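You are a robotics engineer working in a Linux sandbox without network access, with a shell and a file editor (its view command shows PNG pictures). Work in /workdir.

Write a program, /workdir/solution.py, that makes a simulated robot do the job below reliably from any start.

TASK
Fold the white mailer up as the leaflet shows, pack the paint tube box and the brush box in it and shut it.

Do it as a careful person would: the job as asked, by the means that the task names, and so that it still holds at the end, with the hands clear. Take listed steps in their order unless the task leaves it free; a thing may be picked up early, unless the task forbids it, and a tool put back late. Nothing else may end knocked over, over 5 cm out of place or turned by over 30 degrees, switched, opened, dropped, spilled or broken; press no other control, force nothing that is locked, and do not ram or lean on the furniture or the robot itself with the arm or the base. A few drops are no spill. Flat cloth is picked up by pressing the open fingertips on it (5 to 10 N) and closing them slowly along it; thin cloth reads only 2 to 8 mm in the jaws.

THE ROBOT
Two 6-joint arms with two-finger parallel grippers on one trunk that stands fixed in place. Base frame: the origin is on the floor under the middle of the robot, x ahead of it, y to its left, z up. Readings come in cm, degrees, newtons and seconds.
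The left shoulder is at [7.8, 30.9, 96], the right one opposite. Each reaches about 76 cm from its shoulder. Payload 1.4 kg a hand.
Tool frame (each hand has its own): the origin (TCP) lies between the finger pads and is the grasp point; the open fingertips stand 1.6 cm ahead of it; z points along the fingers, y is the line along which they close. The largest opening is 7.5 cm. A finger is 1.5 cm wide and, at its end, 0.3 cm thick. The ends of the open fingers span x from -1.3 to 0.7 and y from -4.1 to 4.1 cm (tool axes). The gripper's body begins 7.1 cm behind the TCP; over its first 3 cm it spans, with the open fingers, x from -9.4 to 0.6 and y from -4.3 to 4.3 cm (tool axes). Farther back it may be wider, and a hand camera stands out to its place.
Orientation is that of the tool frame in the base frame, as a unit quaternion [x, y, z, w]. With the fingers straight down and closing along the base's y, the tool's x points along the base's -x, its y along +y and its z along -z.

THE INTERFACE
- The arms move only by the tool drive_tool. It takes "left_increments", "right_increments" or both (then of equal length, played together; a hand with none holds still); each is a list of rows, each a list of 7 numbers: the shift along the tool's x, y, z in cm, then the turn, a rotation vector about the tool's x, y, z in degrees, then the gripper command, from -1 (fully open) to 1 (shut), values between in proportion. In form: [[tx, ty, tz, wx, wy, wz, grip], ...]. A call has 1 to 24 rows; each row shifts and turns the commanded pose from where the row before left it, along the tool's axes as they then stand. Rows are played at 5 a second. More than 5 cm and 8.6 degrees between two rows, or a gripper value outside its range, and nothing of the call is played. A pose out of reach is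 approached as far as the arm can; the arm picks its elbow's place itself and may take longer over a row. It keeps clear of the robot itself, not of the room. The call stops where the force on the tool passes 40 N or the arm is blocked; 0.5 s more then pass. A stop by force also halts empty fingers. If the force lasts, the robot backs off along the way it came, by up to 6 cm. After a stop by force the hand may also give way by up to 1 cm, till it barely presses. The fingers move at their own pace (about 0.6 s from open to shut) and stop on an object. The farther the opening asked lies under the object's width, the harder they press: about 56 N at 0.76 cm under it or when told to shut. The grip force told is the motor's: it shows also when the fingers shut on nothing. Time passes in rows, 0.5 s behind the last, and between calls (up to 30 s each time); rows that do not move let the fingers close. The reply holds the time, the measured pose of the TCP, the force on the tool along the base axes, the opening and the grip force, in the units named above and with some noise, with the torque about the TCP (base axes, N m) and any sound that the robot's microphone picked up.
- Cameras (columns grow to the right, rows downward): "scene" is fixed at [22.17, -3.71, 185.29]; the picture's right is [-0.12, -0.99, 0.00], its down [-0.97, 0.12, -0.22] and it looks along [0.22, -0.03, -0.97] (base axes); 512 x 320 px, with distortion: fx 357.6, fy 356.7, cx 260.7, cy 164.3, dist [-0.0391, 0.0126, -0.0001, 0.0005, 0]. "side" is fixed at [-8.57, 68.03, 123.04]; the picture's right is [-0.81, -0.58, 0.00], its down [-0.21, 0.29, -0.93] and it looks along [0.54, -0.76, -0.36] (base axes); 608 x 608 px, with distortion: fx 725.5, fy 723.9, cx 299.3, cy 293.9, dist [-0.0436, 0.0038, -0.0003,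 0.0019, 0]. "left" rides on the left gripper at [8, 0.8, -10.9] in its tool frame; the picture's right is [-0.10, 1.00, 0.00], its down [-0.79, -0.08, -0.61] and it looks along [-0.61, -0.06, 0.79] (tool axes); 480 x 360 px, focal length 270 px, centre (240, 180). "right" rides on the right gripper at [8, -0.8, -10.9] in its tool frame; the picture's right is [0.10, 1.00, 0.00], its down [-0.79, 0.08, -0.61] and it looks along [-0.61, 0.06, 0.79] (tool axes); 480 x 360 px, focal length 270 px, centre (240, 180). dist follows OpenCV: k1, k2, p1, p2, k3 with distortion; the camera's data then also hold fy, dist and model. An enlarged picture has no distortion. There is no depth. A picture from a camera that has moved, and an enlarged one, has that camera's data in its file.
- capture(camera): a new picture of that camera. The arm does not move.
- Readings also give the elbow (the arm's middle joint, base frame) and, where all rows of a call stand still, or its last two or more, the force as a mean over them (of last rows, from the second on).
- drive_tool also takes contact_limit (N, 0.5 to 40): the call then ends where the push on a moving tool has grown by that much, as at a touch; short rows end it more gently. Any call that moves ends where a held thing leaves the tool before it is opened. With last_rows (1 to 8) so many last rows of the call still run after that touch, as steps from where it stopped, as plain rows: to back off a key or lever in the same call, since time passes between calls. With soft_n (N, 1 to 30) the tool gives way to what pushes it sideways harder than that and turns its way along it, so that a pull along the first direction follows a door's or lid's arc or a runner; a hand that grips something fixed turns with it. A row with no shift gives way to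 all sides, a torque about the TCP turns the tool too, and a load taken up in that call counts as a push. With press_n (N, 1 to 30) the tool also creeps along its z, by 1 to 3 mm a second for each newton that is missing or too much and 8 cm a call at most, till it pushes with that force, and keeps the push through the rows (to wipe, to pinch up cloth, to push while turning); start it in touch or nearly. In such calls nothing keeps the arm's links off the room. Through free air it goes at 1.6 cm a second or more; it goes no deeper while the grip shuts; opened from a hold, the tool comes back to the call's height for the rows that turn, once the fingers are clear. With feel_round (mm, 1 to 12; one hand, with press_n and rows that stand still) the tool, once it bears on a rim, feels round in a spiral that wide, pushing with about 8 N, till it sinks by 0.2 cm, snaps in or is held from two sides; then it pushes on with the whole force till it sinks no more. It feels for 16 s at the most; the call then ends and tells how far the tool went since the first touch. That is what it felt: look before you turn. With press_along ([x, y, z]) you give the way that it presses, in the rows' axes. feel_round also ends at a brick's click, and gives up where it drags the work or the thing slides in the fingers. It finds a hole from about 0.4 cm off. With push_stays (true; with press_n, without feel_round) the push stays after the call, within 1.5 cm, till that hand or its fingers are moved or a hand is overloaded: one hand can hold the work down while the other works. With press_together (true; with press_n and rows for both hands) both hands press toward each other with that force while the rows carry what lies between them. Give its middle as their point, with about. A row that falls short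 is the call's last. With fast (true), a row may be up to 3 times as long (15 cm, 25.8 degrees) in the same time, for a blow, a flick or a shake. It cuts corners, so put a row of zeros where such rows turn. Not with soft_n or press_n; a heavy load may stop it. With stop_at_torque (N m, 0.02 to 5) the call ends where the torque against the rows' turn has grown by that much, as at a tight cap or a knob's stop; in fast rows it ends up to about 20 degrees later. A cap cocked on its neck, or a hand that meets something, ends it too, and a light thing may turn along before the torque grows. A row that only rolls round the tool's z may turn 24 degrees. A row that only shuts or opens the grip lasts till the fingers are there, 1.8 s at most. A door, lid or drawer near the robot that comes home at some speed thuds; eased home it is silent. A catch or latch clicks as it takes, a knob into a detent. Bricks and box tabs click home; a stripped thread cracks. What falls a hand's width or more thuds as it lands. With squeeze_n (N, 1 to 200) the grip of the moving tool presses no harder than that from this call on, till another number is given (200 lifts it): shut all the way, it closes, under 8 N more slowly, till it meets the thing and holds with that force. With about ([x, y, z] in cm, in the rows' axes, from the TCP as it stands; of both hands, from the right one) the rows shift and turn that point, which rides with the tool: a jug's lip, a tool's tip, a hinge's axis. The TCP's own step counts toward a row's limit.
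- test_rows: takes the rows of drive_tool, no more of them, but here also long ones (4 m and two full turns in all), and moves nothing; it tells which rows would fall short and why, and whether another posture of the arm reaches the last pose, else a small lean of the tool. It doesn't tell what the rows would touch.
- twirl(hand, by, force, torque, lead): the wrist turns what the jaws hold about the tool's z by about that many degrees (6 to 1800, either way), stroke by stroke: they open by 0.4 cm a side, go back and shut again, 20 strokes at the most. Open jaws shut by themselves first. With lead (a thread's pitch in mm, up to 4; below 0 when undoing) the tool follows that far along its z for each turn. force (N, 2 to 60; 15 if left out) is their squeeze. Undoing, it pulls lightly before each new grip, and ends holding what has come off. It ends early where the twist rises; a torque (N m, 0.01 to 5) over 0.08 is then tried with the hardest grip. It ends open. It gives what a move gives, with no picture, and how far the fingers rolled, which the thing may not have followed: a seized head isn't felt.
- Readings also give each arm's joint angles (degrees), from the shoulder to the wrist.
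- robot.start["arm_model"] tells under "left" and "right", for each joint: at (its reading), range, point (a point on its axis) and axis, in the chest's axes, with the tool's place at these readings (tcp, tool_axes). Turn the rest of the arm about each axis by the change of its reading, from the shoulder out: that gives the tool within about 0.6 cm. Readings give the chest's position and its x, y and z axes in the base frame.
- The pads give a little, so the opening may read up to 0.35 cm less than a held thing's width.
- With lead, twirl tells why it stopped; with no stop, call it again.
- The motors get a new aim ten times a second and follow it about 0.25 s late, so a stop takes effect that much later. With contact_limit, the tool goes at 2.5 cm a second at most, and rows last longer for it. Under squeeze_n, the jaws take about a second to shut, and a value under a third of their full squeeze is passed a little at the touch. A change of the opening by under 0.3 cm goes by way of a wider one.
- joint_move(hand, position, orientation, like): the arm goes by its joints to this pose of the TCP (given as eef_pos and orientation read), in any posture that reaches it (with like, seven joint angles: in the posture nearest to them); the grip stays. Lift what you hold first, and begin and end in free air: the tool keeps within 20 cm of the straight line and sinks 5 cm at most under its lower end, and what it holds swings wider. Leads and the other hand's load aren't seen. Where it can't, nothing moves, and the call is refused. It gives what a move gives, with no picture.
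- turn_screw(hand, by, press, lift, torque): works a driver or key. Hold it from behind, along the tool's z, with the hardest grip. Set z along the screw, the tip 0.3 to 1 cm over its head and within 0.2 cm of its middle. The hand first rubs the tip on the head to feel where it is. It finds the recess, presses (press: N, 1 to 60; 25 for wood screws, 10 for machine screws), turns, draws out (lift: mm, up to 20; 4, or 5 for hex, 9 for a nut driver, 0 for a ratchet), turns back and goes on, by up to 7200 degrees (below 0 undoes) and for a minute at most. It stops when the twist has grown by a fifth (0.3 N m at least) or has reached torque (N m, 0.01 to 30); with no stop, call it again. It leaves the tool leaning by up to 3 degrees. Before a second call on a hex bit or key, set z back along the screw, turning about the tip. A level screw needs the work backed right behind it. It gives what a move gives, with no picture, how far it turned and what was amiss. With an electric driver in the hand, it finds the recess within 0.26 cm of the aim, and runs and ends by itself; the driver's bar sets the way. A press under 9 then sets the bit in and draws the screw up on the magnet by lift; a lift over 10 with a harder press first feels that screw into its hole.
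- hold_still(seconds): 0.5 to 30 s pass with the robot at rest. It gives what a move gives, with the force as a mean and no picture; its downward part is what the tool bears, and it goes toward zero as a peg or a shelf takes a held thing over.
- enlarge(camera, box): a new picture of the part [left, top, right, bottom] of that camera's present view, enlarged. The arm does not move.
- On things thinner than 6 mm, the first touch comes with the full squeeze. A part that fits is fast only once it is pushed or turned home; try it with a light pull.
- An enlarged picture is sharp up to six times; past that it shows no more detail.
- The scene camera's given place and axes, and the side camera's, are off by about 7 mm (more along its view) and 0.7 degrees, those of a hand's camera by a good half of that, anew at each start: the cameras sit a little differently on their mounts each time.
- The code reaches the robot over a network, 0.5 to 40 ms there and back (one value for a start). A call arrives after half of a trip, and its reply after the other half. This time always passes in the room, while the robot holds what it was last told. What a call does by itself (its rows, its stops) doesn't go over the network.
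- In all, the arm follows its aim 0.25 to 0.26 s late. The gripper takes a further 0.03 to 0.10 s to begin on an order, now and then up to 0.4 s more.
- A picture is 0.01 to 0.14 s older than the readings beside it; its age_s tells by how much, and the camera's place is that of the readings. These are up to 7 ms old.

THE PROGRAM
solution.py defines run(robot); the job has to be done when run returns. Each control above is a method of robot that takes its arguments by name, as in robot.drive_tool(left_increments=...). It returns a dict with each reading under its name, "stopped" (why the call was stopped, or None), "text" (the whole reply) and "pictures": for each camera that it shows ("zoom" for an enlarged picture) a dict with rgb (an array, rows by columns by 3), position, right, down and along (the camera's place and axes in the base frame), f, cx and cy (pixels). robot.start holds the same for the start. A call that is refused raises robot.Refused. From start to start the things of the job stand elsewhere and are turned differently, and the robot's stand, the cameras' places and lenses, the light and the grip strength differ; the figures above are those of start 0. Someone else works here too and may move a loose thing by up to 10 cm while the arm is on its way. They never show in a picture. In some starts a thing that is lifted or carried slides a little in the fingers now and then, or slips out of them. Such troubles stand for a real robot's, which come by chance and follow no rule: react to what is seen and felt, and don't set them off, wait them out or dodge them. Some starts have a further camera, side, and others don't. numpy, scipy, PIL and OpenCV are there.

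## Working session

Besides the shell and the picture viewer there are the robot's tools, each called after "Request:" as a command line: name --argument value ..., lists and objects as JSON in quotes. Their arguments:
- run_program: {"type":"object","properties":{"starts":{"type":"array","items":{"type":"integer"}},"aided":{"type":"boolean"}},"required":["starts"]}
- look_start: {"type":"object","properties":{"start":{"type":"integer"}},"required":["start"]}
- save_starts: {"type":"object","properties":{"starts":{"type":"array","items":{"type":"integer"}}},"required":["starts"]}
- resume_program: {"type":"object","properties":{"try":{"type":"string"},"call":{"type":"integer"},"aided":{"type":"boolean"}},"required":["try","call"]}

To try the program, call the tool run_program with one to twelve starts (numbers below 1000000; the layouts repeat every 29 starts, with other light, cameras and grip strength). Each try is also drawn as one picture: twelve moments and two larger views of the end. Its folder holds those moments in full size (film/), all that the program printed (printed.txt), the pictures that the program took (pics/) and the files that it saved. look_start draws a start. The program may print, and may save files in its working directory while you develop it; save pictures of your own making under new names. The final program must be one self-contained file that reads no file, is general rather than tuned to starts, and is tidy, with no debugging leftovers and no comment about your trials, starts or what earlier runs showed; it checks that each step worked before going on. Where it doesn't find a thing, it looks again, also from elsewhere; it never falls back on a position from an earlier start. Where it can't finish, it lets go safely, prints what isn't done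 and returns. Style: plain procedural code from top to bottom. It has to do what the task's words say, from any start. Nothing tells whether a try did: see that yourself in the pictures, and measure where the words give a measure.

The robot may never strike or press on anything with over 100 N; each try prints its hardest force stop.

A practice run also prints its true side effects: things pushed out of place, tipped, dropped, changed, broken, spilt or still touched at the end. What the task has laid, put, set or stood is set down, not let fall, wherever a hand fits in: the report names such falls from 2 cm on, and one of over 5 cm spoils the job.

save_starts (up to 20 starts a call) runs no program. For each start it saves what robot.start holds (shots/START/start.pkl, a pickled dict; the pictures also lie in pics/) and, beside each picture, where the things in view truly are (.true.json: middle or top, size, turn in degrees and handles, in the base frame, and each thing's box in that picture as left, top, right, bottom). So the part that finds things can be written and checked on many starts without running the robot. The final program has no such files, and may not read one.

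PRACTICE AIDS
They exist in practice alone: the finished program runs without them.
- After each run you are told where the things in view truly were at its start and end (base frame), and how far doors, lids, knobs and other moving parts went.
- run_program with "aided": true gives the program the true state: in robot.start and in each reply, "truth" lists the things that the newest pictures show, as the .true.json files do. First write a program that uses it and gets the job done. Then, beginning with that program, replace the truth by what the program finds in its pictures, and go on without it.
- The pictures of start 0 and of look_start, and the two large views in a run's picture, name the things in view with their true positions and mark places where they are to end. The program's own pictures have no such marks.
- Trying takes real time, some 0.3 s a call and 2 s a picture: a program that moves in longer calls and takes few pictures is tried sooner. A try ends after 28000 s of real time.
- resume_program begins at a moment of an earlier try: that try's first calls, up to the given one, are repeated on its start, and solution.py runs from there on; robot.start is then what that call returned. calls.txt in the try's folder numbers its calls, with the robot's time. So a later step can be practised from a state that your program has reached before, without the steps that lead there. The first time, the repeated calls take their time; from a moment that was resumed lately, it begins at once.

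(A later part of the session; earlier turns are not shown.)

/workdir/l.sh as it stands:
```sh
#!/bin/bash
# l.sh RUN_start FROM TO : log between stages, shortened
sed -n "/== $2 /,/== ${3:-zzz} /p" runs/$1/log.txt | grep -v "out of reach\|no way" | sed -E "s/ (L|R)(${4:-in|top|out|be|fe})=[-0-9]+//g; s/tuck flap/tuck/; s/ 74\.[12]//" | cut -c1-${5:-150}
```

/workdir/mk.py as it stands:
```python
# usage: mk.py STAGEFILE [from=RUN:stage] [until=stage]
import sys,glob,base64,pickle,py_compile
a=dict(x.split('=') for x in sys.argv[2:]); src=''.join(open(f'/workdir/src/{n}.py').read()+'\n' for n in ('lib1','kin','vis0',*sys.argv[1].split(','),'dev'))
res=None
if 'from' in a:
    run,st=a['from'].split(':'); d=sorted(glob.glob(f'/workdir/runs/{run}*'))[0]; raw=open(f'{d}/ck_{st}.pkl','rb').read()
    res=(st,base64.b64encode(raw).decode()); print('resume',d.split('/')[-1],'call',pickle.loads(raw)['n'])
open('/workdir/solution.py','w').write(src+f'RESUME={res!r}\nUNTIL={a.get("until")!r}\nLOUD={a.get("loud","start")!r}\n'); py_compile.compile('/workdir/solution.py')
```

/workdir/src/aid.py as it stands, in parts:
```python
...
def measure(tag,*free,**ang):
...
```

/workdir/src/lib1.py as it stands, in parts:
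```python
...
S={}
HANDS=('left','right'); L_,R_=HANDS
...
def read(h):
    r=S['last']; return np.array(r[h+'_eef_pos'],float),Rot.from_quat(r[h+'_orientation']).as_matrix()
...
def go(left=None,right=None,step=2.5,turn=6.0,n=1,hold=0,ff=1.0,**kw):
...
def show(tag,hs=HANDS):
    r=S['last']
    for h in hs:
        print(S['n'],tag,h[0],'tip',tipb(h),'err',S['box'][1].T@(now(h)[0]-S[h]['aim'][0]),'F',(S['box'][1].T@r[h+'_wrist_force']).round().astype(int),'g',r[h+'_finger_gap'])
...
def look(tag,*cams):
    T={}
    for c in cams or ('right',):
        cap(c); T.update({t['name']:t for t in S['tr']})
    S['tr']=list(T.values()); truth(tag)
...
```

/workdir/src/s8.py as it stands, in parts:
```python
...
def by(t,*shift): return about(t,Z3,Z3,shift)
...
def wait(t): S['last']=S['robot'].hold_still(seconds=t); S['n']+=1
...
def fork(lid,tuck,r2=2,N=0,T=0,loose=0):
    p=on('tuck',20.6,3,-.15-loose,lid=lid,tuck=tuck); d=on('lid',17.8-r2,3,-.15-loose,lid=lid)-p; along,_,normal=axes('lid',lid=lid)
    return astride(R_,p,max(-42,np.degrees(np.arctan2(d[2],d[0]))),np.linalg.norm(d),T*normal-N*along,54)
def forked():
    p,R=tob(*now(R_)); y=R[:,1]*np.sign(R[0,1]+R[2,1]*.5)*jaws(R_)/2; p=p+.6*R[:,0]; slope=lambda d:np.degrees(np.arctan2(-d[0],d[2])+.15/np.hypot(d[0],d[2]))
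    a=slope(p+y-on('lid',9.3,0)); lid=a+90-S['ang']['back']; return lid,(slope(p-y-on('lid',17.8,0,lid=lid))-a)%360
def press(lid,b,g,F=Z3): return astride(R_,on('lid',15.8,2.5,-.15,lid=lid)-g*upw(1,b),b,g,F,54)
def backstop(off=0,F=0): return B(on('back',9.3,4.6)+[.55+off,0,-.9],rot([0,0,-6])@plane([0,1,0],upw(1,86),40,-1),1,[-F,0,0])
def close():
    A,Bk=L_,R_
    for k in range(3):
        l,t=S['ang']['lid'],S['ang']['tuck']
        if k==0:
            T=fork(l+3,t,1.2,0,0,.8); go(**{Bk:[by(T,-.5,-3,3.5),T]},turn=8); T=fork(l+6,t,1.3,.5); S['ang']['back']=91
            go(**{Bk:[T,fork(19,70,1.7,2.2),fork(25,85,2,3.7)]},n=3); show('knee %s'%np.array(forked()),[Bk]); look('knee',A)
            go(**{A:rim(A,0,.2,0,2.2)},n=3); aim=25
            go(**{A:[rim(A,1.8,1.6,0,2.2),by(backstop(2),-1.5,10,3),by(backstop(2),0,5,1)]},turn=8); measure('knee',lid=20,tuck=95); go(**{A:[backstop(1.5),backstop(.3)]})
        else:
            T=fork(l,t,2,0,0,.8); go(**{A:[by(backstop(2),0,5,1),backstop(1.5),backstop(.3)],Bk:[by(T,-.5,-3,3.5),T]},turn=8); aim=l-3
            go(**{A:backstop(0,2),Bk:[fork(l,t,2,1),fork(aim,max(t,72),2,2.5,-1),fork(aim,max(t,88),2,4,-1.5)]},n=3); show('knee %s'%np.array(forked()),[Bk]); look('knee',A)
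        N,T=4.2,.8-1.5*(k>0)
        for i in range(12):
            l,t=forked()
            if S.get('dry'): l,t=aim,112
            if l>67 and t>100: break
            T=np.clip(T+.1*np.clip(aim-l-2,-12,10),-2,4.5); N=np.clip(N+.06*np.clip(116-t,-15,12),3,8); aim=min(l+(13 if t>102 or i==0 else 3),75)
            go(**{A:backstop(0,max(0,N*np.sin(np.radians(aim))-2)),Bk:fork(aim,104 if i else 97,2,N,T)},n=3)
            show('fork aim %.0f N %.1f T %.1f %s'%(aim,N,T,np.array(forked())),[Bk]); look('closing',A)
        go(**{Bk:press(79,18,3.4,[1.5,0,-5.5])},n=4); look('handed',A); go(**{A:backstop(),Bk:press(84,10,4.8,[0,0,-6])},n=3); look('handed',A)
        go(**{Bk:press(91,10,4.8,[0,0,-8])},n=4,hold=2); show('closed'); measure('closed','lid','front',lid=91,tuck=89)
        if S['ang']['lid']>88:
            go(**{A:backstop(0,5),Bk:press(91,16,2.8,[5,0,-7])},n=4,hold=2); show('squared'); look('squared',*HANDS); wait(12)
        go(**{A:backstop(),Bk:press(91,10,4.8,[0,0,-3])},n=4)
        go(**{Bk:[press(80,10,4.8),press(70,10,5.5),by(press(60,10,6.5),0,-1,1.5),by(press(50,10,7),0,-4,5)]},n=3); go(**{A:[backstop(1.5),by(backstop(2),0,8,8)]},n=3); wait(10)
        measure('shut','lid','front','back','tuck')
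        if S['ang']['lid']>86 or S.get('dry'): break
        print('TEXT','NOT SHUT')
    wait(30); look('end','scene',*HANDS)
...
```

```bash
cd /workdir; cat > c.sh <<'E'
#!/bin/bash
# c.sh RUN lines starts... : first closing attempt, short
r=$1; n=$2; shift; shift
for s in $@; do echo "=== $s"; ./l.sh ${r}_start$s tuck zzz "in|top|out|be|fe" 200| sed -E 's/ [LR]wing=[0-9]*//g; s/back=9[12] //; s/ t0$//; s/ r tip \[[^]]*\]//; s/ +/ /g' | grep -v "l tip\|^== \|STOP" | awk '/^[0-9]+ (fork|knee \[)/{printf "%s | ",$0;next}{print}' | head -$n; done
E
chmod +x c.sh; ./c.sh 059 17 0 7 11; ./c.sh 059 32 4; ./c.sh 059 15 15 2
```

```text
=== 0
305 knee [16.3 95.3] err [ 0.9 -0.1 0.3] F [1 0 2] g 3.83 | 306 knee front=85 lid=18 tuck=96 @40.2 6.9 y-7
311 knee front=85 lid=17 tuck=98 @40.2 6.9 y-7
313 fork aim 29 N 4.9 T 1.5 [ 26.6 103.6] err [ 0.4 -0.1 0. ] F [1 2 4] g 3.39 | 314 closing front=85 lid=28 tuck=104 @40.1 6.9 y-7
315 fork aim 40 N 5.6 T 1.5 [ 38.6 112.9] err [ 0.4 -0.4 -0.3] F [0 1 4] g 3.24 | 316 closing front=85 lid=41 tuck=110 @40.0 6.8 y-7
317 fork aim 52 N 5.8 T 1.4 [ 50.6 114.6] err [ 0.5 -0.5 -0.2] F [-1 0 5] g 3.23 | 318 closing front=85 lid=53 tuck=111 @40.1 6.7 y-7
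319 fork aim 64 N 5.9 T 1.3 [ 62.5 116.4] err [ 0.6 -0.5 -0.1] F [-3 1 3] g 3.19 | 320 closing front=85 lid=65 tuck=111 @40.1 6.7 y-6
321 fork aim 75 N 5.9 T 1.3 [ 64.6 122.6] err [ 0.9 -0.6 0.9] F [-5 -3 6] g 3.17 | 322 closing front=85 lid=70 tuck=115 @40.5 6.7 y-5
323 fork aim 75 N 5.5 T 2.1 [ 64.9 122.5] err [ 0.9 -0.6 0.9] F [-4 -6 7] g 3.17 | 324 closing front=85 lid=70 tuck=115 @40.5 6.7 y-5
325 fork aim 75 N 5.1 T 2.9 [ 65.1 122.3] err [ 0.9 -0.5 0.8] F [-5 -5 7] g 3.17 | 326 closing front=85 lid=70 tuck=115 @40.5 6.8 y-5
327 fork aim 75 N 4.7 T 3.7 [ 65.6 121.8] err [ 0.9 -0.5 0.8] F [-4 -5 10] g 3.17 | 328 closing front=85 lid=70 tuck=115 @40.5 6.8 y-5
329 fork aim 75 N 4.4 T 4.4 [ 66. 121.1] err [ 0.8 -0.4 0.8] F [-3 -4 9] g 3.16 | 330 closing front=85 lid=70 tuck=115 @40.5 6.8 y-5
331 fork aim 75 N 4.1 T 4.5 [ 66.3 119.7] err [ 0.7 -0.4 0.8] F [-3 -4 9] g 3.16 | 332 closing front=85 lid=70 tuck=115 @40.5 6.8 y-5
333 fork aim 75 N 3.8 T 4.5 [ 66.2 121.4] err [ 0.8 -0.3 0.8] F [-3 -4 8] g 3.16 | 334 closing front=85 lid=69 tuck=115 @40.6 6.9 y-5
335 fork aim 75 N 3.5 T 4.5 [ 66.2 119.9] err [ 0.8 -0.3 0.8] F [-2 -3 9] g 3.16 | 336 closing front=85 lid=69 tuck=115 @40.6 6.9 y-5
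338 handed front=79 lid=80 tuck=93 @40.4 6.7 y-4
340 handed front=79 lid=81 tuck=93 @39.6 6.8 y-4
341 closed err [ 1.3 -0.2 0.6] F [ 2 -3 10] g 4.81
=== 7
318 knee [15.7 95.4] err [0.9 0. 0.4] F [1 0 3] g 3.81 | 319 knee front=86 lid=16 tuck=95 @40.4 6.8 y-8
324 knee front=86 lid=16 tuck=96 @40.4 6.8 y-8
326 fork aim 29 N 4.9 T 1.5 [ 24.8 101.9] err [ 0.4 -0.1 0.2] F [0 1 4] g 3.45 | 327 closing front=86 lid=25 tuck=102 @40.4 6.8 y-8
328 fork aim 28 N 5.6 T 1.7 [ 26.9 111.6] err [ 0.3 -0.2 -0.2] F [0 0 4] g 3.15 | 329 closing front=86 lid=27 tuck=111 @40.3 6.8 y-8
330 fork aim 40 N 5.9 T 1.6 [ 37.5 113.2] err [ 0.5 -0.4 -0.2] F [-1 2 3] g 3.29 | 331 closing front=86 lid=38 tuck=113 @40.3 6.8 y-8
332 fork aim 50 N 6.1 T 1.7 [ 49.6 114.8] err [ 0.5 -0.5 -0.3] F [-2 1 4] g 3.29 | 333 closing front=86 lid=50 tuck=113 @40.3 6.8 y-8
334 fork aim 63 N 6.1 T 1.5 [ 61.6 116.3] err [ 0.6 -0.6 -0.2] F [-3 -2 4] g 3.29 | 335 closing front=86 lid=63 tuck=114 @40.3 6.7 y-8
336 fork aim 75 N 6.1 T 1.4 [ 64.1 127.2] err [ 1.3 -0.6 0.7] F [-4 -1 4] g 3.24 | 337 closing front=86 lid=68 tuck=123 @40.7 6.8 y-5
338 fork aim 75 N 5.5 T 2.3 [ 64.6 127. ] err [ 1.3 -0.5 0.7] F [-3 -1 4] g 3.21 | 339 closing front=86 lid=67 tuck=123 @40.7 6.8 y-5
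340 fork aim 75 N 4.8 T 3.1 [ 65.4 125.6] err [ 1.2 -0.5 0.7] F [-2 -3 7] g 3.24 | 341 closing front=86 lid=67 tuck=123 @40.7 6.8 y-5
342 fork aim 75 N 4.2 T 3.9 [ 66.1 124.6] err [ 1.1 -0.5 0.6] F [-2 -2 9] g 3.24 | 343 closing front=86 lid=67 tuck=123 @40.7 6.8 y-5
344 fork aim 75 N 3.7 T 4.5 [ 66.8 123.1] err [ 1. -0.4 0.6] F [-2 -3 8] g 3.24 | 345 closing front=86 lid=67 tuck=123 @40.7 6.8 y-5
346 fork aim 75 N 3.3 T 4.5 [ 66.8 121.7] err [ 0.9 -0.3 0.6] F [-1 -2 7] g 3.24 | 347 closing front=86 lid=67 tuck=123 @40.7 6.8 y-5
348 fork aim 75 N 3.0 T 4.5 [ 66.9 121.2] err [ 0.9 -0.3 0.6] F [-1 -2 8] g 3.24 | 349 closing front=86 lid=67 tuck=123 @40.7 6.8 y-5
351 handed front=80 lid=82 tuck=93 @40.5 6.4 y-5
353 handed front=80 lid=83 tuck=93 @39.8 6.7 y-3
354 closed err [ 1.2 -0.3 0.3] F [ 1 -2 11] g 4.78
=== 11
304 knee [ 16.2 103.1] err [ 1.1 -0.1 0. ] F [2 1 4] g 3.58 | 305 knee front=83 lid=18 tuck=98 @40.0 6.6 y-7
310 knee front=83 lid=16 tuck=102 @39.8 6.6 y-7
312 fork aim 27 N 4.8 T 1.7 [ 23.5 108.2] err [ 0.5 -0.4 -0.4] F [2 2 4] g 3.77 | 313 closing front=83 lid=22 tuck=108 @39.5 6.6 y-7
314 fork aim 36 N 5.3 T 1.9 [ 33.6 113.4] err [ 0.5 -0.5 -0.4] F [1 2 3] g 3.57 | 315 closing front=83 lid=30 tuck=117 @39.3 6.5 y-7
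316 TEXT ['stopped in row 2 (right hand): the held thing left the tool; the commanded pose is now the measured one']
318 stop front=83 lid=26 tuck=119 @39.1 6.8 y-7
319 fork aim 47 N 5.4 T 1.9 [ 41.9 122.2] err [ 0.9 -0.5 -0.1] F [0 2 3] g 3.07 | 320 closing front=83 lid=36 tuck=130 @38.9 6.7 y-7
321 fork aim 55 N 5.1 T 2.2 [ 51.2 122. ] err [ 0.9 -0.8 -0.1] F [0 2 4] g 3.06 | 322 closing front=83 lid=45 tuck=132 @38.9 6.5 y-7
323 fork aim 64 N 4.7 T 2.4 [ 61. 122.2] err [ 0.9 -1. -0.1] F [-1 0 4] g 3.16 | 324 closing front=83 lid=56 tuck=132 @38.9 6.4 y-7
325 fork aim 74 N 4.3 T 2.5 [ 69.3 123. ] err [ 1. -1. 0.2] F [0 0 3] g 3.26 | 326 closing front=83 lid=67 tuck=131 @39.0 6.4 y-7
328 handed front=83 lid=76 tuck=105 @38.9 6.2 y-7
330 handed front=79 lid=86 tuck=91 @38.5 6.4 y-6
331 closed err [ 0.8 -0.8 -0. ] F [ 2 -1 10] g 4.74
334 closed front=78 lid=90 tuck=89 @38.5 6.4 y-6
335 squared err [ 1. -0.9 -0.1] F [-4 0 7] g 2.88
337 squared front=78 lid=92 tuck=87 @38.5 6.2 y-5
345 shut front=78 lid=56 tuck=76 @36.0 6.5 y-8
=== 4
308 knee [17.5 95.3] err [ 0.8 -0.1 0.2] F [0 1 3] g 3.86 | 309 knee front=80 lid=21 tuck=92 @40.0 6.6 y-6
314 knee front=80 lid=19 tuck=94 @40.1 6.8 y-6
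316 fork aim 31 N 4.9 T 1.3 [ 31.1 101.9] err [ 0.1 -0.4 -0.2] F [-1 -1 4] g 3.46 | 317 closing front=80 lid=32 tuck=99 @40.1 6.8 y-6
318 fork aim 34 N 5.6 T 1.1 [ 37.6 111.3] err [ 0. -0.5 -0.7] F [0 1 4] g 3.27 | 319 closing front=80 lid=40 tuck=106 @40.1 6.8 y-6
320 fork aim 51 N 5.9 T 0.5 [ 51.8 112.7] err [ 0.3 -0.6 -0.4] F [-2 1 4] g 3.27 | 321 closing front=80 lid=54 tuck=106 @40.2 6.7 y-5
322 fork aim 65 N 6.1 T 0.2 [ 65.2 116.7] err [ 0.6 -0.9 -0.4] F [-4 -1 2] g 3.32 | 323 closing front=80 lid=69 tuck=108 @40.5 6.6 y-2
324 fork aim 75 N 6.1 T -0.0 [ 66.4 124.3] err [ 1.1 -0.9 0.6] F [-4 -1 2] g 3.28 | 325 closing front=80 lid=72 tuck=118 @40.5 6.6 y-2
326 fork aim 75 N 5.6 T 0.6 [ 66.7 124.7] err [ 1.1 -0.8 0.5] F [-3 -3 5] g 3.25 | 327 closing front=80 lid=71 tuck=118 @40.5 6.6 y-2
328 fork aim 75 N 5.1 T 1.3 [ 66.8 124.3] err [ 1.1 -0.8 0.5] F [-3 -3 5] g 3.25 | 329 closing front=80 lid=71 tuck=118 @40.5 6.6 y-2
330 fork aim 75 N 4.6 T 1.9 [ 67.7 124.1] err [ 1.1 -0.7 0.5] F [-4 -5 7] g 3.23 | 331 closing front=80 lid=71 tuck=118 @40.5 6.6 y-2
333 handed front=79 lid=82 tuck=93 @40.3 6.4 y-1
335 handed front=78 lid=83 tuck=92 @39.3 6.7 y2
336 closed err [ 1. -0.4 0.3] F [ 1 -1 10] g 4.78
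339 closed front=78 lid=85 tuck=91 @39.3 6.7 y2
346 shut front=78 lid=80 tuck=93 @37.3 6.8 y11
TEXT NOT SHUT
348 knee [76. 99.8] err [ 0.3 -0.5 0. ] F [-3 -1 -1] g 3.56 | 349 knee front=78 lid=81 tuck=93 @38.2 6.8 y15
350 fork aim 75 N 4.9 T -0.8 [ 74.7 104.2] err [ 0.4 -0.5 -0.1] F [-3 0 -3] g 3.5 | 351 closing front=84 lid=81 tuck=95 @38.1 6.8 y16
353 handed front=85 lid=92 tuck=88 @37.5 6.5 y21
355 handed front=85 lid=92 tuck=88 @37.4 6.5 y21
356 closed err [ 0. -0.2 -0.2] F [-1 -1 8] g 4.83
359 closed front=85 lid=92 tuck=88 @37.4 6.5 y21
360 squared err [ 0.3 -0.2 -0.1] F [-5 0 6] g 2.86
362 squared front=89 lid=92 tuck=88 @37.4 6.4 y25
370 shut front=89 lid=92 tuck=88 @37.1 6.3 y26
374 end front=89 lid=92 tuck=88 @37.1 6.3 y26
=== 15
337 knee [15.9 97.6] err [ 1. -0.2 0.2] F [2 1 3] g 3.8 | 338 knee front=86 lid=18 tuck=96 @41.5 6.7 y-7
343 knee front=86 lid=18 tuck=96 @41.5 6.7 y-7
345 fork aim 29 N 4.9 T 1.5 [ 26.3 102.8] err [ 0.3 -0.3 -0. ] F [0 1 4] g 3.51 | 346 closing front=86 lid=27 tuck=104 @41.4 6.7 y-7
347 fork aim 39 N 5.6 T 1.6 [ 39.7 114.1] err [ 0.3 -0.5 -0.3] F [0 1 5] g 3.03 | 348 closing front=86 lid=40 tuck=115 @41.2 6.7 y-7
349 fork aim 53 N 5.8 T 1.3 [ 49. 115.6] err [ 0.7 -0.8 -0.3] F [-3 0 4] g 3.63 | 350 closing front=86 lid=51 tuck=116 @41.3 6.6 y-6
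351 fork aim 62 N 5.8 T 1.5 [ 57.9 122. ] err [ 1.1 -1.1 -0.3] F [-1 1 3] g 3.58 | 352 closing front=86 lid=61 tuck=118 @41.6 6.4 y-4
353 fork aim 71 N 5.4 T 1.7 [ 63.1 125.2] err [ 1.4 -1.1 0.1] F [-7 -6 8] g 3.58 | 354 closing front=86 lid=67 tuck=123 @41.6 6.3 y-4
355 fork aim 75 N 4.9 T 2.3 [ 62.5 128.5] err [ 1.6 -1. 0.6] F [-2 -2 5] g 3.57 | 356 closing front=86 lid=65 tuck=129 @41.6 6.3 y-4
357 fork aim 75 N 4.1 T 3.3 [ 68.4 130.2] err [ 1.4 -0.8 0.3] F [0 1 4] g 3.1 | 358 closing front=85 lid=70 tuck=132 @41.5 6.5 y-4
360 handed front=82 lid=82 tuck=94 @41.4 6.5 y-4
362 handed front=80 lid=84 tuck=92 @40.6 6.6 y-3
363 closed err [ 1.1 -0.4 0.4] F [ 2 -2 10] g 4.77
366 closed front=80 lid=87 tuck=91 @40.5 6.7 y-3
373 shut front=80 lid=50 tuck=76 @38.6 6.7 y-2
TEXT NOT SHUT
=== 2
360 knee [ 15.7 100.3] err [ 1.1 -0.3 0.2] F [0 0 2] g 3.6 | 361 knee front=73 lid=14 tuck=105 @41.3 6.6 y-8
366 knee front=73 lid=10 tuck=109 @41.1 6.7 y-9
368 fork aim 27 N 4.9 T 1.7 [ 22.9 107.5] err [ 0.5 -0.5 -0.4] F [1 0 4] g 3.83 | 369 closing front=73 lid=16 tuck=117 @40.9 6.7 y-9
370 fork aim 36 N 5.4 T 1.9 [ 28.7 120.3] err [ 1. -0.6 -0.1] F [1 1 4] g 3.26 | 371 closing front=73 lid=20 tuck=132 @40.7 6.7 y-8
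372 fork aim 42 N 5.2 T 2.4 [ 32.4 121.4] err [ 1.2 -0.6 0.1] F [1 1 5] g 3.25 | 373 closing front=73 lid=23 tuck=134 @40.7 6.7 y-8
374 fork aim 45 N 4.9 T 3.2 [ 40.6 121. ] err [ 0.9 -0.6 -0.2] F [0 0 5] g 3.25 | 375 closing front=73 lid=30 tuck=135 @40.7 6.7 y-8
376 fork aim 54 N 4.5 T 3.4 [ 50. 119.7] err [ 0.8 -0.7 -0.1] F [1 1 4] g 3.26 | 377 closing front=73 lid=41 tuck=135 @40.7 6.7 y-8
378 fork aim 63 N 4.3 T 3.6 [ 59.1 119.7] err [ 0.9 -0.8 -0. ] F [0 0 5] g 3.31 | 379 closing front=73 lid=53 tuck=135 @40.7 6.7 y-8
380 fork aim 72 N 4.1 T 3.8 [ 69.7 121. ] err [ 0.9 -0.9 -0.1] F [-2 -1 6] g 3.27 | 381 closing front=73 lid=67 tuck=135 @40.7 6.7 y-8
383 handed front=73 lid=72 tuck=126 @40.5 6.7 y-8
385 handed front=72 lid=92 tuck=87 @40.5 6.7 y-8
386 closed err [ 0.4 -0.5 -0.1] F [ 0 -2 9] g 4.76
389 closed front=72 lid=92 tuck=87 @40.5 6.7 y-8
390 squared err [ 0.4 -0.5 -0. ] F [-3 0 8] g 2.82
392 squared front=72 lid=92 tuck=87 @40.6 6.7 y-8
```

```bash
cd /workdir && grep -v '^#' runs/059_start11/trace.txt | sed -n '/^303 /,/^340 /p' | cut -c1-130; grep -v '^#' runs/059_start0/trace.txt | sed -n '/^304 /,/^321 /p' | cut -c1-130; grep -v '^#' runs/059_start2/trace.txt | sed -n '/^359 /,/^372 /p' | cut -c1-130; for s in 11 2 0; do ./l.sh 059_start$s wings tuck | grep bent; done; ./l.sh 059_start2 front bear none | head -20
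```

```text
303 l [-1.4  8.5  4.7] e[-0.4  0.1 -0.1] F[-1  1 12] g1.14 r [ 3.4  3.4 14.6] e[0.1 0.  0.2] F[1 0 1] g4.51
304 l [-1.4  8.5  4.7] e[-0.4  0.1 -0.1] F[-1  2 12] g1.14 r [ 1.   3.2 11.9] e[ 1.1 -0.1  0. ] F[2 1 4] g3.58
306 l [-1.2  8.2  4.8] e[-0.2 -0.   0.1] F[-1  0  1] g2.24 r [ 1.   3.1 11.8] e[ 1.1 -0.2 -0. ] F[1 0 2] g3.66
307 l [6.8 9.5 5.1] e[-0.  -0.1 -0. ] F[-1  0  1] g0.00 r [ 0.9  3.1 11.7] e[ 1.  -0.2 -0.1] F[1 0 2] g3.81
311 l [5.2 4.4 4.1] e[-0.  -0.2 -0. ] F[ 2  1 -1] g0.00 r [ 1.1  3.1 11.7] e[ 1.  -0.2 -0.1] F[1 1 2] g3.81
312 l [4.8 4.6 4. ] e[-0.  -0.  -0.1] F[1 1 0] g0.00 r [ 0.1  3.  11. ] e[ 0.5 -0.4 -0.4] F[2 2 4] g3.77
314 l [4.3 4.6 4. ] e[-0.5 -0.  -0.1] F[ 1 -1  0] g0.00 r [-0.7  2.8 10.1] e[ 0.5 -0.5 -0.4] F[1 2 3] g3.57
319 l [4.5 4.7 4.4] e[-0.4  0.1  0.2] F[0 0 0] g0.00 r [-1.2  2.8  9.3] e[ 0.9 -0.5 -0.1] F[0 2 3] g3.07
321 l [3.9 4.5 4.1] e[-1.  -0.1 -0. ] F[1 1 1] g0.00 r [-1.8  2.5  8.4] e[ 0.9 -0.8 -0.1] F[0 2 4] g3.06
323 l [4.1 4.7 4.2] e[-0.8  0.1  0. ] F[-1  0  0] g0.00 r [-2.2  2.4  7.2] e[ 0.9 -1.  -0.1] F[-1  0  4] g3.16
325 l [4.2 4.5 4.2] e[-0.7 -0.1  0.1] F[1 0 0] g0.00 r [-2.3  2.4  6.2] e[ 1.  -1.   0.2] F[0 0 3] g3.26
327 l [4.2 4.5 4.2] e[-0.7 -0.1  0.1] F[ 0 -1  0] g0.00 r [-3.   2.1  6.2] e[ 0.8 -0.8 -0.1] F[0 0 4] g3.65
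329 l [5.1 4.7 4.3] e[0.3 0.1 0.1] F[-1  0  0] g0.00 r [-3.8  1.9  5.5] e[ 0.8 -0.9 -0.4] F[ 2 -1  6] g4.77
331 l [5.1 4.7 4.3] e[0.3 0.1 0.1] F[1 0 1] g0.00 r [-3.8  2.1  5. ] e[ 0.8 -0.8 -0. ] F[ 2 -1 10] g4.74
335 l [4.5 4.7 4.1] e[-0.4  0.1 -0. ] F[6 1 1] g0.00 r [-2.7  1.9  4.9] e[ 1.  -0.9 -0.1] F[-4  0  7] g2.88
339 l [5.  4.6 4.3] e[0.1 0.  0.1] F[0 0 0] g0.00 r [-3.9  2.5  5.2] e[ 0.7 -0.3  0.1] F[1 0 2] g4.76
340 l [5.1 4.6 4.3] e[0.2 0.  0.2] F[-1  0  0] g0.00 r [-4.2 -1.3 14. ] e[-0.1 -0.2 -0.2] F[1 1 0] g6.97
304 l [-1.6  8.5  4.7] e[-0.6  0.2 -0.2] F[ 1  1 10] g1.17 r [ 2.8  3.4 14.6] e[-0.1  0.1  0.2] F[-3 -2  0] g4.50
305 l [-1.6  8.5  4.6] e[-0.6  0.2 -0.2] F[0 0 9] g1.17 r [ 0.8  3.3 12.2] e[ 0.9 -0.1  0.3] F[1 0 2] g3.83
307 l [-1.3  8.5  4.8] e[-0.3  0.3  0.1] F[-1  0  1] g2.18 r [ 0.8  3.3 12.1] e[ 1.  -0.1  0.3] F[0 1 2] g3.77
308 l [6.7 9.8 5.4] e[-0.2  0.2  0.2] F[-1  0  0] g0.00 r [ 0.8  3.3 12.1] e[ 0.9 -0.1  0.2] F[1 2 2] g3.78
312 l [4.9 4.8 4.2] e[-0.2  0.2  0. ] F[ 1  1 -1] g0.00 r [ 0.8  3.3 12.1] e[ 0.9 -0.1  0.3] F[0 0 3] g3.77
313 l [4.6 4.7 4.1] e[-0.2  0.1 -0. ] F[1 0 0] g0.00 r [-0.2  3.3 11.3] e[ 0.4 -0.1  0. ] F[1 2 4] g3.39
315 l [4.5 4.6 4.1] e[-0.4  0.   0. ] F[-2  0 -1] g0.00 r [-1.1  3.   9.9] e[ 0.4 -0.4 -0.3] F[0 1 4] g3.24
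317 l [4.4 4.6 4.2] e[-0.4  0.   0. ] F[1 0 2] g0.00 r [-2.   2.8  8.6] e[ 0.5 -0.5 -0.2] F[-1  0  5] g3.23
319 l [4.4 4.6 4.2] e[-0.5  0.   0. ] F[ 1 -1  1] g0.00 r [-2.5  2.8  7.2] e[ 0.6 -0.5 -0.1] F[-3  1  3] g3.19
321 l [4.5 4.7 4.2] e[-0.4  0.1  0. ] F[1 2 0] g0.00 r [-2.4  2.7  6.7] e[ 0.9 -0.6  0.9] F[-5 -3  6] g3.17
359 l [-1.3  8.4  4.8] e[-0.3 -0.2 -0.1] F[ 1  1 12] g1.11 r [ 3.7  3.2 14.7] e[ 0.1 -0.2  0.2] F[-2 -1  0] g4.50
360 l [-1.3  8.4  4.8] e[-0.3 -0.2 -0.1] F[ 0  2 12] g1.11 r [ 1.   3.1 12.1] e[ 1.1 -0.3  0.2] F[0 0 2] g3.60
362 l [-1.4  8.   4.6] e[-0.4 -0.2 -0.2] F[-1  0  0] g2.22 r [ 0.9  3.1 12. ] e[ 1.  -0.3  0.1] F[1 0 3] g3.58
363 l [6.6 9.2 4.9] e[-0.2 -0.4 -0.3] F[-1  0  0] g0.01 r [ 0.9  3.  11.9] e[ 1.1 -0.4  0. ] F[0 1 3] g3.79
367 l [4.8 4.4 3.7] e[-0.4 -0.2 -0.5] F[ 1  0 -1] g0.01 r [ 1.1  2.9 11.9] e[ 1.1 -0.3  0. ] F[0 1 2] g3.79
368 l [4.6 4.5 3.7] e[-0.3 -0.1 -0.5] F[ 1  1 -1] g0.01 r [ 0.2  2.9 11.1] e[ 0.5 -0.5 -0.4] F[1 0 4] g3.83
370 l [4.2 4.4 3.6] e[-0.7 -0.2 -0.5] F[1 0 0] g0.01 r [-0.2  2.7 10.4] e[ 1.  -0.6 -0.1] F[1 1 4] g3.26
372 l [4.4 4.4 4. ] e[-0.5 -0.2 -0.2] F[-1 -1  0] g0.01 r [-0.5  2.7 10.1] e[ 1.2 -0.6  0.1] F[1 1 5] g3.25
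296 bent r tip [ 8.  -2.3 12.3] err [ 0.1 -0.3 -0.1] F [0 2 5] g 0.19
297 bent back=80 front=83 Lwing=93 lid=-25 Rwing=94 tuck=110 @40.0 6.6 y-7 t0
302 bent back=89 front=83 Lwing=93 lid=5 Rwing=94 tuck=56 @40.0 6.6 y-7 t0
352 bent r tip [ 6.8 -2.2 12.6] err [-0.2 -0.2  0. ] F [ 0 -1  6] g 0.22
353 bent back=80 front=73 Lwing=93 lid=-21 Rwing=93 tuck=110 @41.6 6.7 y-6 t0
358 bent back=89 front=73 Lwing=93 lid=3 Rwing=93 tuck=56 @41.3 6.6 y-8 t0
297 bent r tip [ 7.3 -2.  12.8] err [-0.  -0.   0.3] F [-1  2  7] g 0.23
298 bent back=80 front=85 Lwing=94 lid=-21 Rwing=93 tuck=108 @40.2 6.9 y-7 t0
303 bent back=92 front=85 Lwing=94 lid=4 Rwing=93 tuck=55 @40.2 6.9 y-7 t0
== front at call 122, t=191
(91 r4.3 T4)(96 r3.8 T5)(106 r3.7 T5)(116 r3.6 T6)(132 r4.1 T6)(138 r4.0 T7)(141 r3.9 T8)(143 r3.9 T9)(144 r3.9 T10)
134 over back=90 front=147 Lfe=-23 @43.0 -9.6 y-9 t0
138 front back=90 front=87 Lfe=-9 @43.0 -9.6 y-9 t0
== over at call 138, t=216
149 pinched l tip [-4.   6.9  2.3] err [ 0.3  1.5 -0.3] F [1 2 0] g 0.0
153 fearL back=90 front=74 Lfe=56 @42.7 -10.3 y-7 t0
TEXT EAR MISSED
162 pinched l tip [-4.8  5.8  2.5] err [-0.   0.4 -0.1] F [1 1 0] g 0.44
166 fearL back=89 front=75 Lfe=93 @42.8 -10.4 y-8 t0
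== fear at call 166, t=253
174 pinched l tip [3.7 5.9 2.7] err [-0.5  0.5  0.1] F [-2  2  1] g 0.44
178 bearL back=86 front=75 Lbe=94 Lfe=93 @42.5 -10.6 y-7 t0
== bear at call 178, t=275
```

```bash
cd /workdir && python3 - <<'E'
s=open('src/s8.py').read()
a=s.index("        N,T=4.2,.8-1.5*(k>0)"); b=s.index("        measure('shut'")
s=s[:a]+'''        N,T=4.4,.8-1.5*(k>0)
        for i in range(10):
            l,t=forked()
            if S.get('dry'): l,t=aim,112
            if aim>71 and t>100: break
            T=np.clip(T+.1*np.clip(aim-l-2,-12,10),-2,4); N=np.clip(N+.06*np.clip(114-t,-15,12),3,8); aim=l+(13 if t>100 or i==0 else 3)
            if aim>67: aim=73
            go(**{A:backstop(.1),Bk:fork(aim,104 if i else 98,2,N,T)},n=3)
            show('fork aim %.0f N %.1f T %.1f %s'%(aim,N,T,np.array(forked())),[Bk]); look('closing',A)
        go(**{Bk:[press(73,25,3.3,[2,0,-4.5]),press(76,4,3.8,[1,0,-5]),press(80,0,5.6,[0,0,-5])]},n=3); look('handed',A)
        go(**{Bk:press(91,0,5.6,[0,0,-8])},n=4,hold=2); show('closed'); measure('closed','lid','front',lid=91,tuck=89)
        if S['ang']['lid']>88:
            go(**{A:backstop(.1),Bk:[press(91,0,6.2,[0,0,-7]),press(91,18,6.2,[0,0,-7])]},n=3)
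            go(**{A:[backstop(),backstop(0,2),backstop(0,4.5)],Bk:[press(91,20,4.6,[1,0,-7]),press(91,22,3.5,[3,0,-7]),press(91,24,2.8,[5,0,-7])]},n=3,hold=2); show('squared'); look('squared',*HANDS); wait(12)
        T=press(91,0,5.6); go(**{A:[backstop(.1),backstop(1.5),by(backstop(2),0,8,8)],Bk:[press(91,14,5.6,[0,0,-4]),press(91,0,5.6,[0,0,-2]),by(T,0,0,1)]},n=3)
        go(**{Bk:[by(T,0,-1,6),by(T,0,-8,9)]},n=3); wait(10)
'''+s[b:]
s=s.replace("go(**{A:backstop(0,2),Bk:[fork(l,t,2,1)","go(**{A:backstop(),Bk:[fork(l,t,2,1)")
open('src/s8.py','w').write(s)
E
python3 mk.py aid,s8 loud=none && python3 tools/dry.py 0 2 7 | tail
```

```text
start 0 [41.1 -4.9] rows 1413 calls 223
   side2:0 hh 1.4 wrists
start 2 [48.6  7.9] rows 1412 calls 223
   crease:4 table 0.3 r
   crease:6 table 0.3 r
start 7 [28.4  5. ] rows 1437 calls 228
   side2:0 hh 1.2 wrists
```

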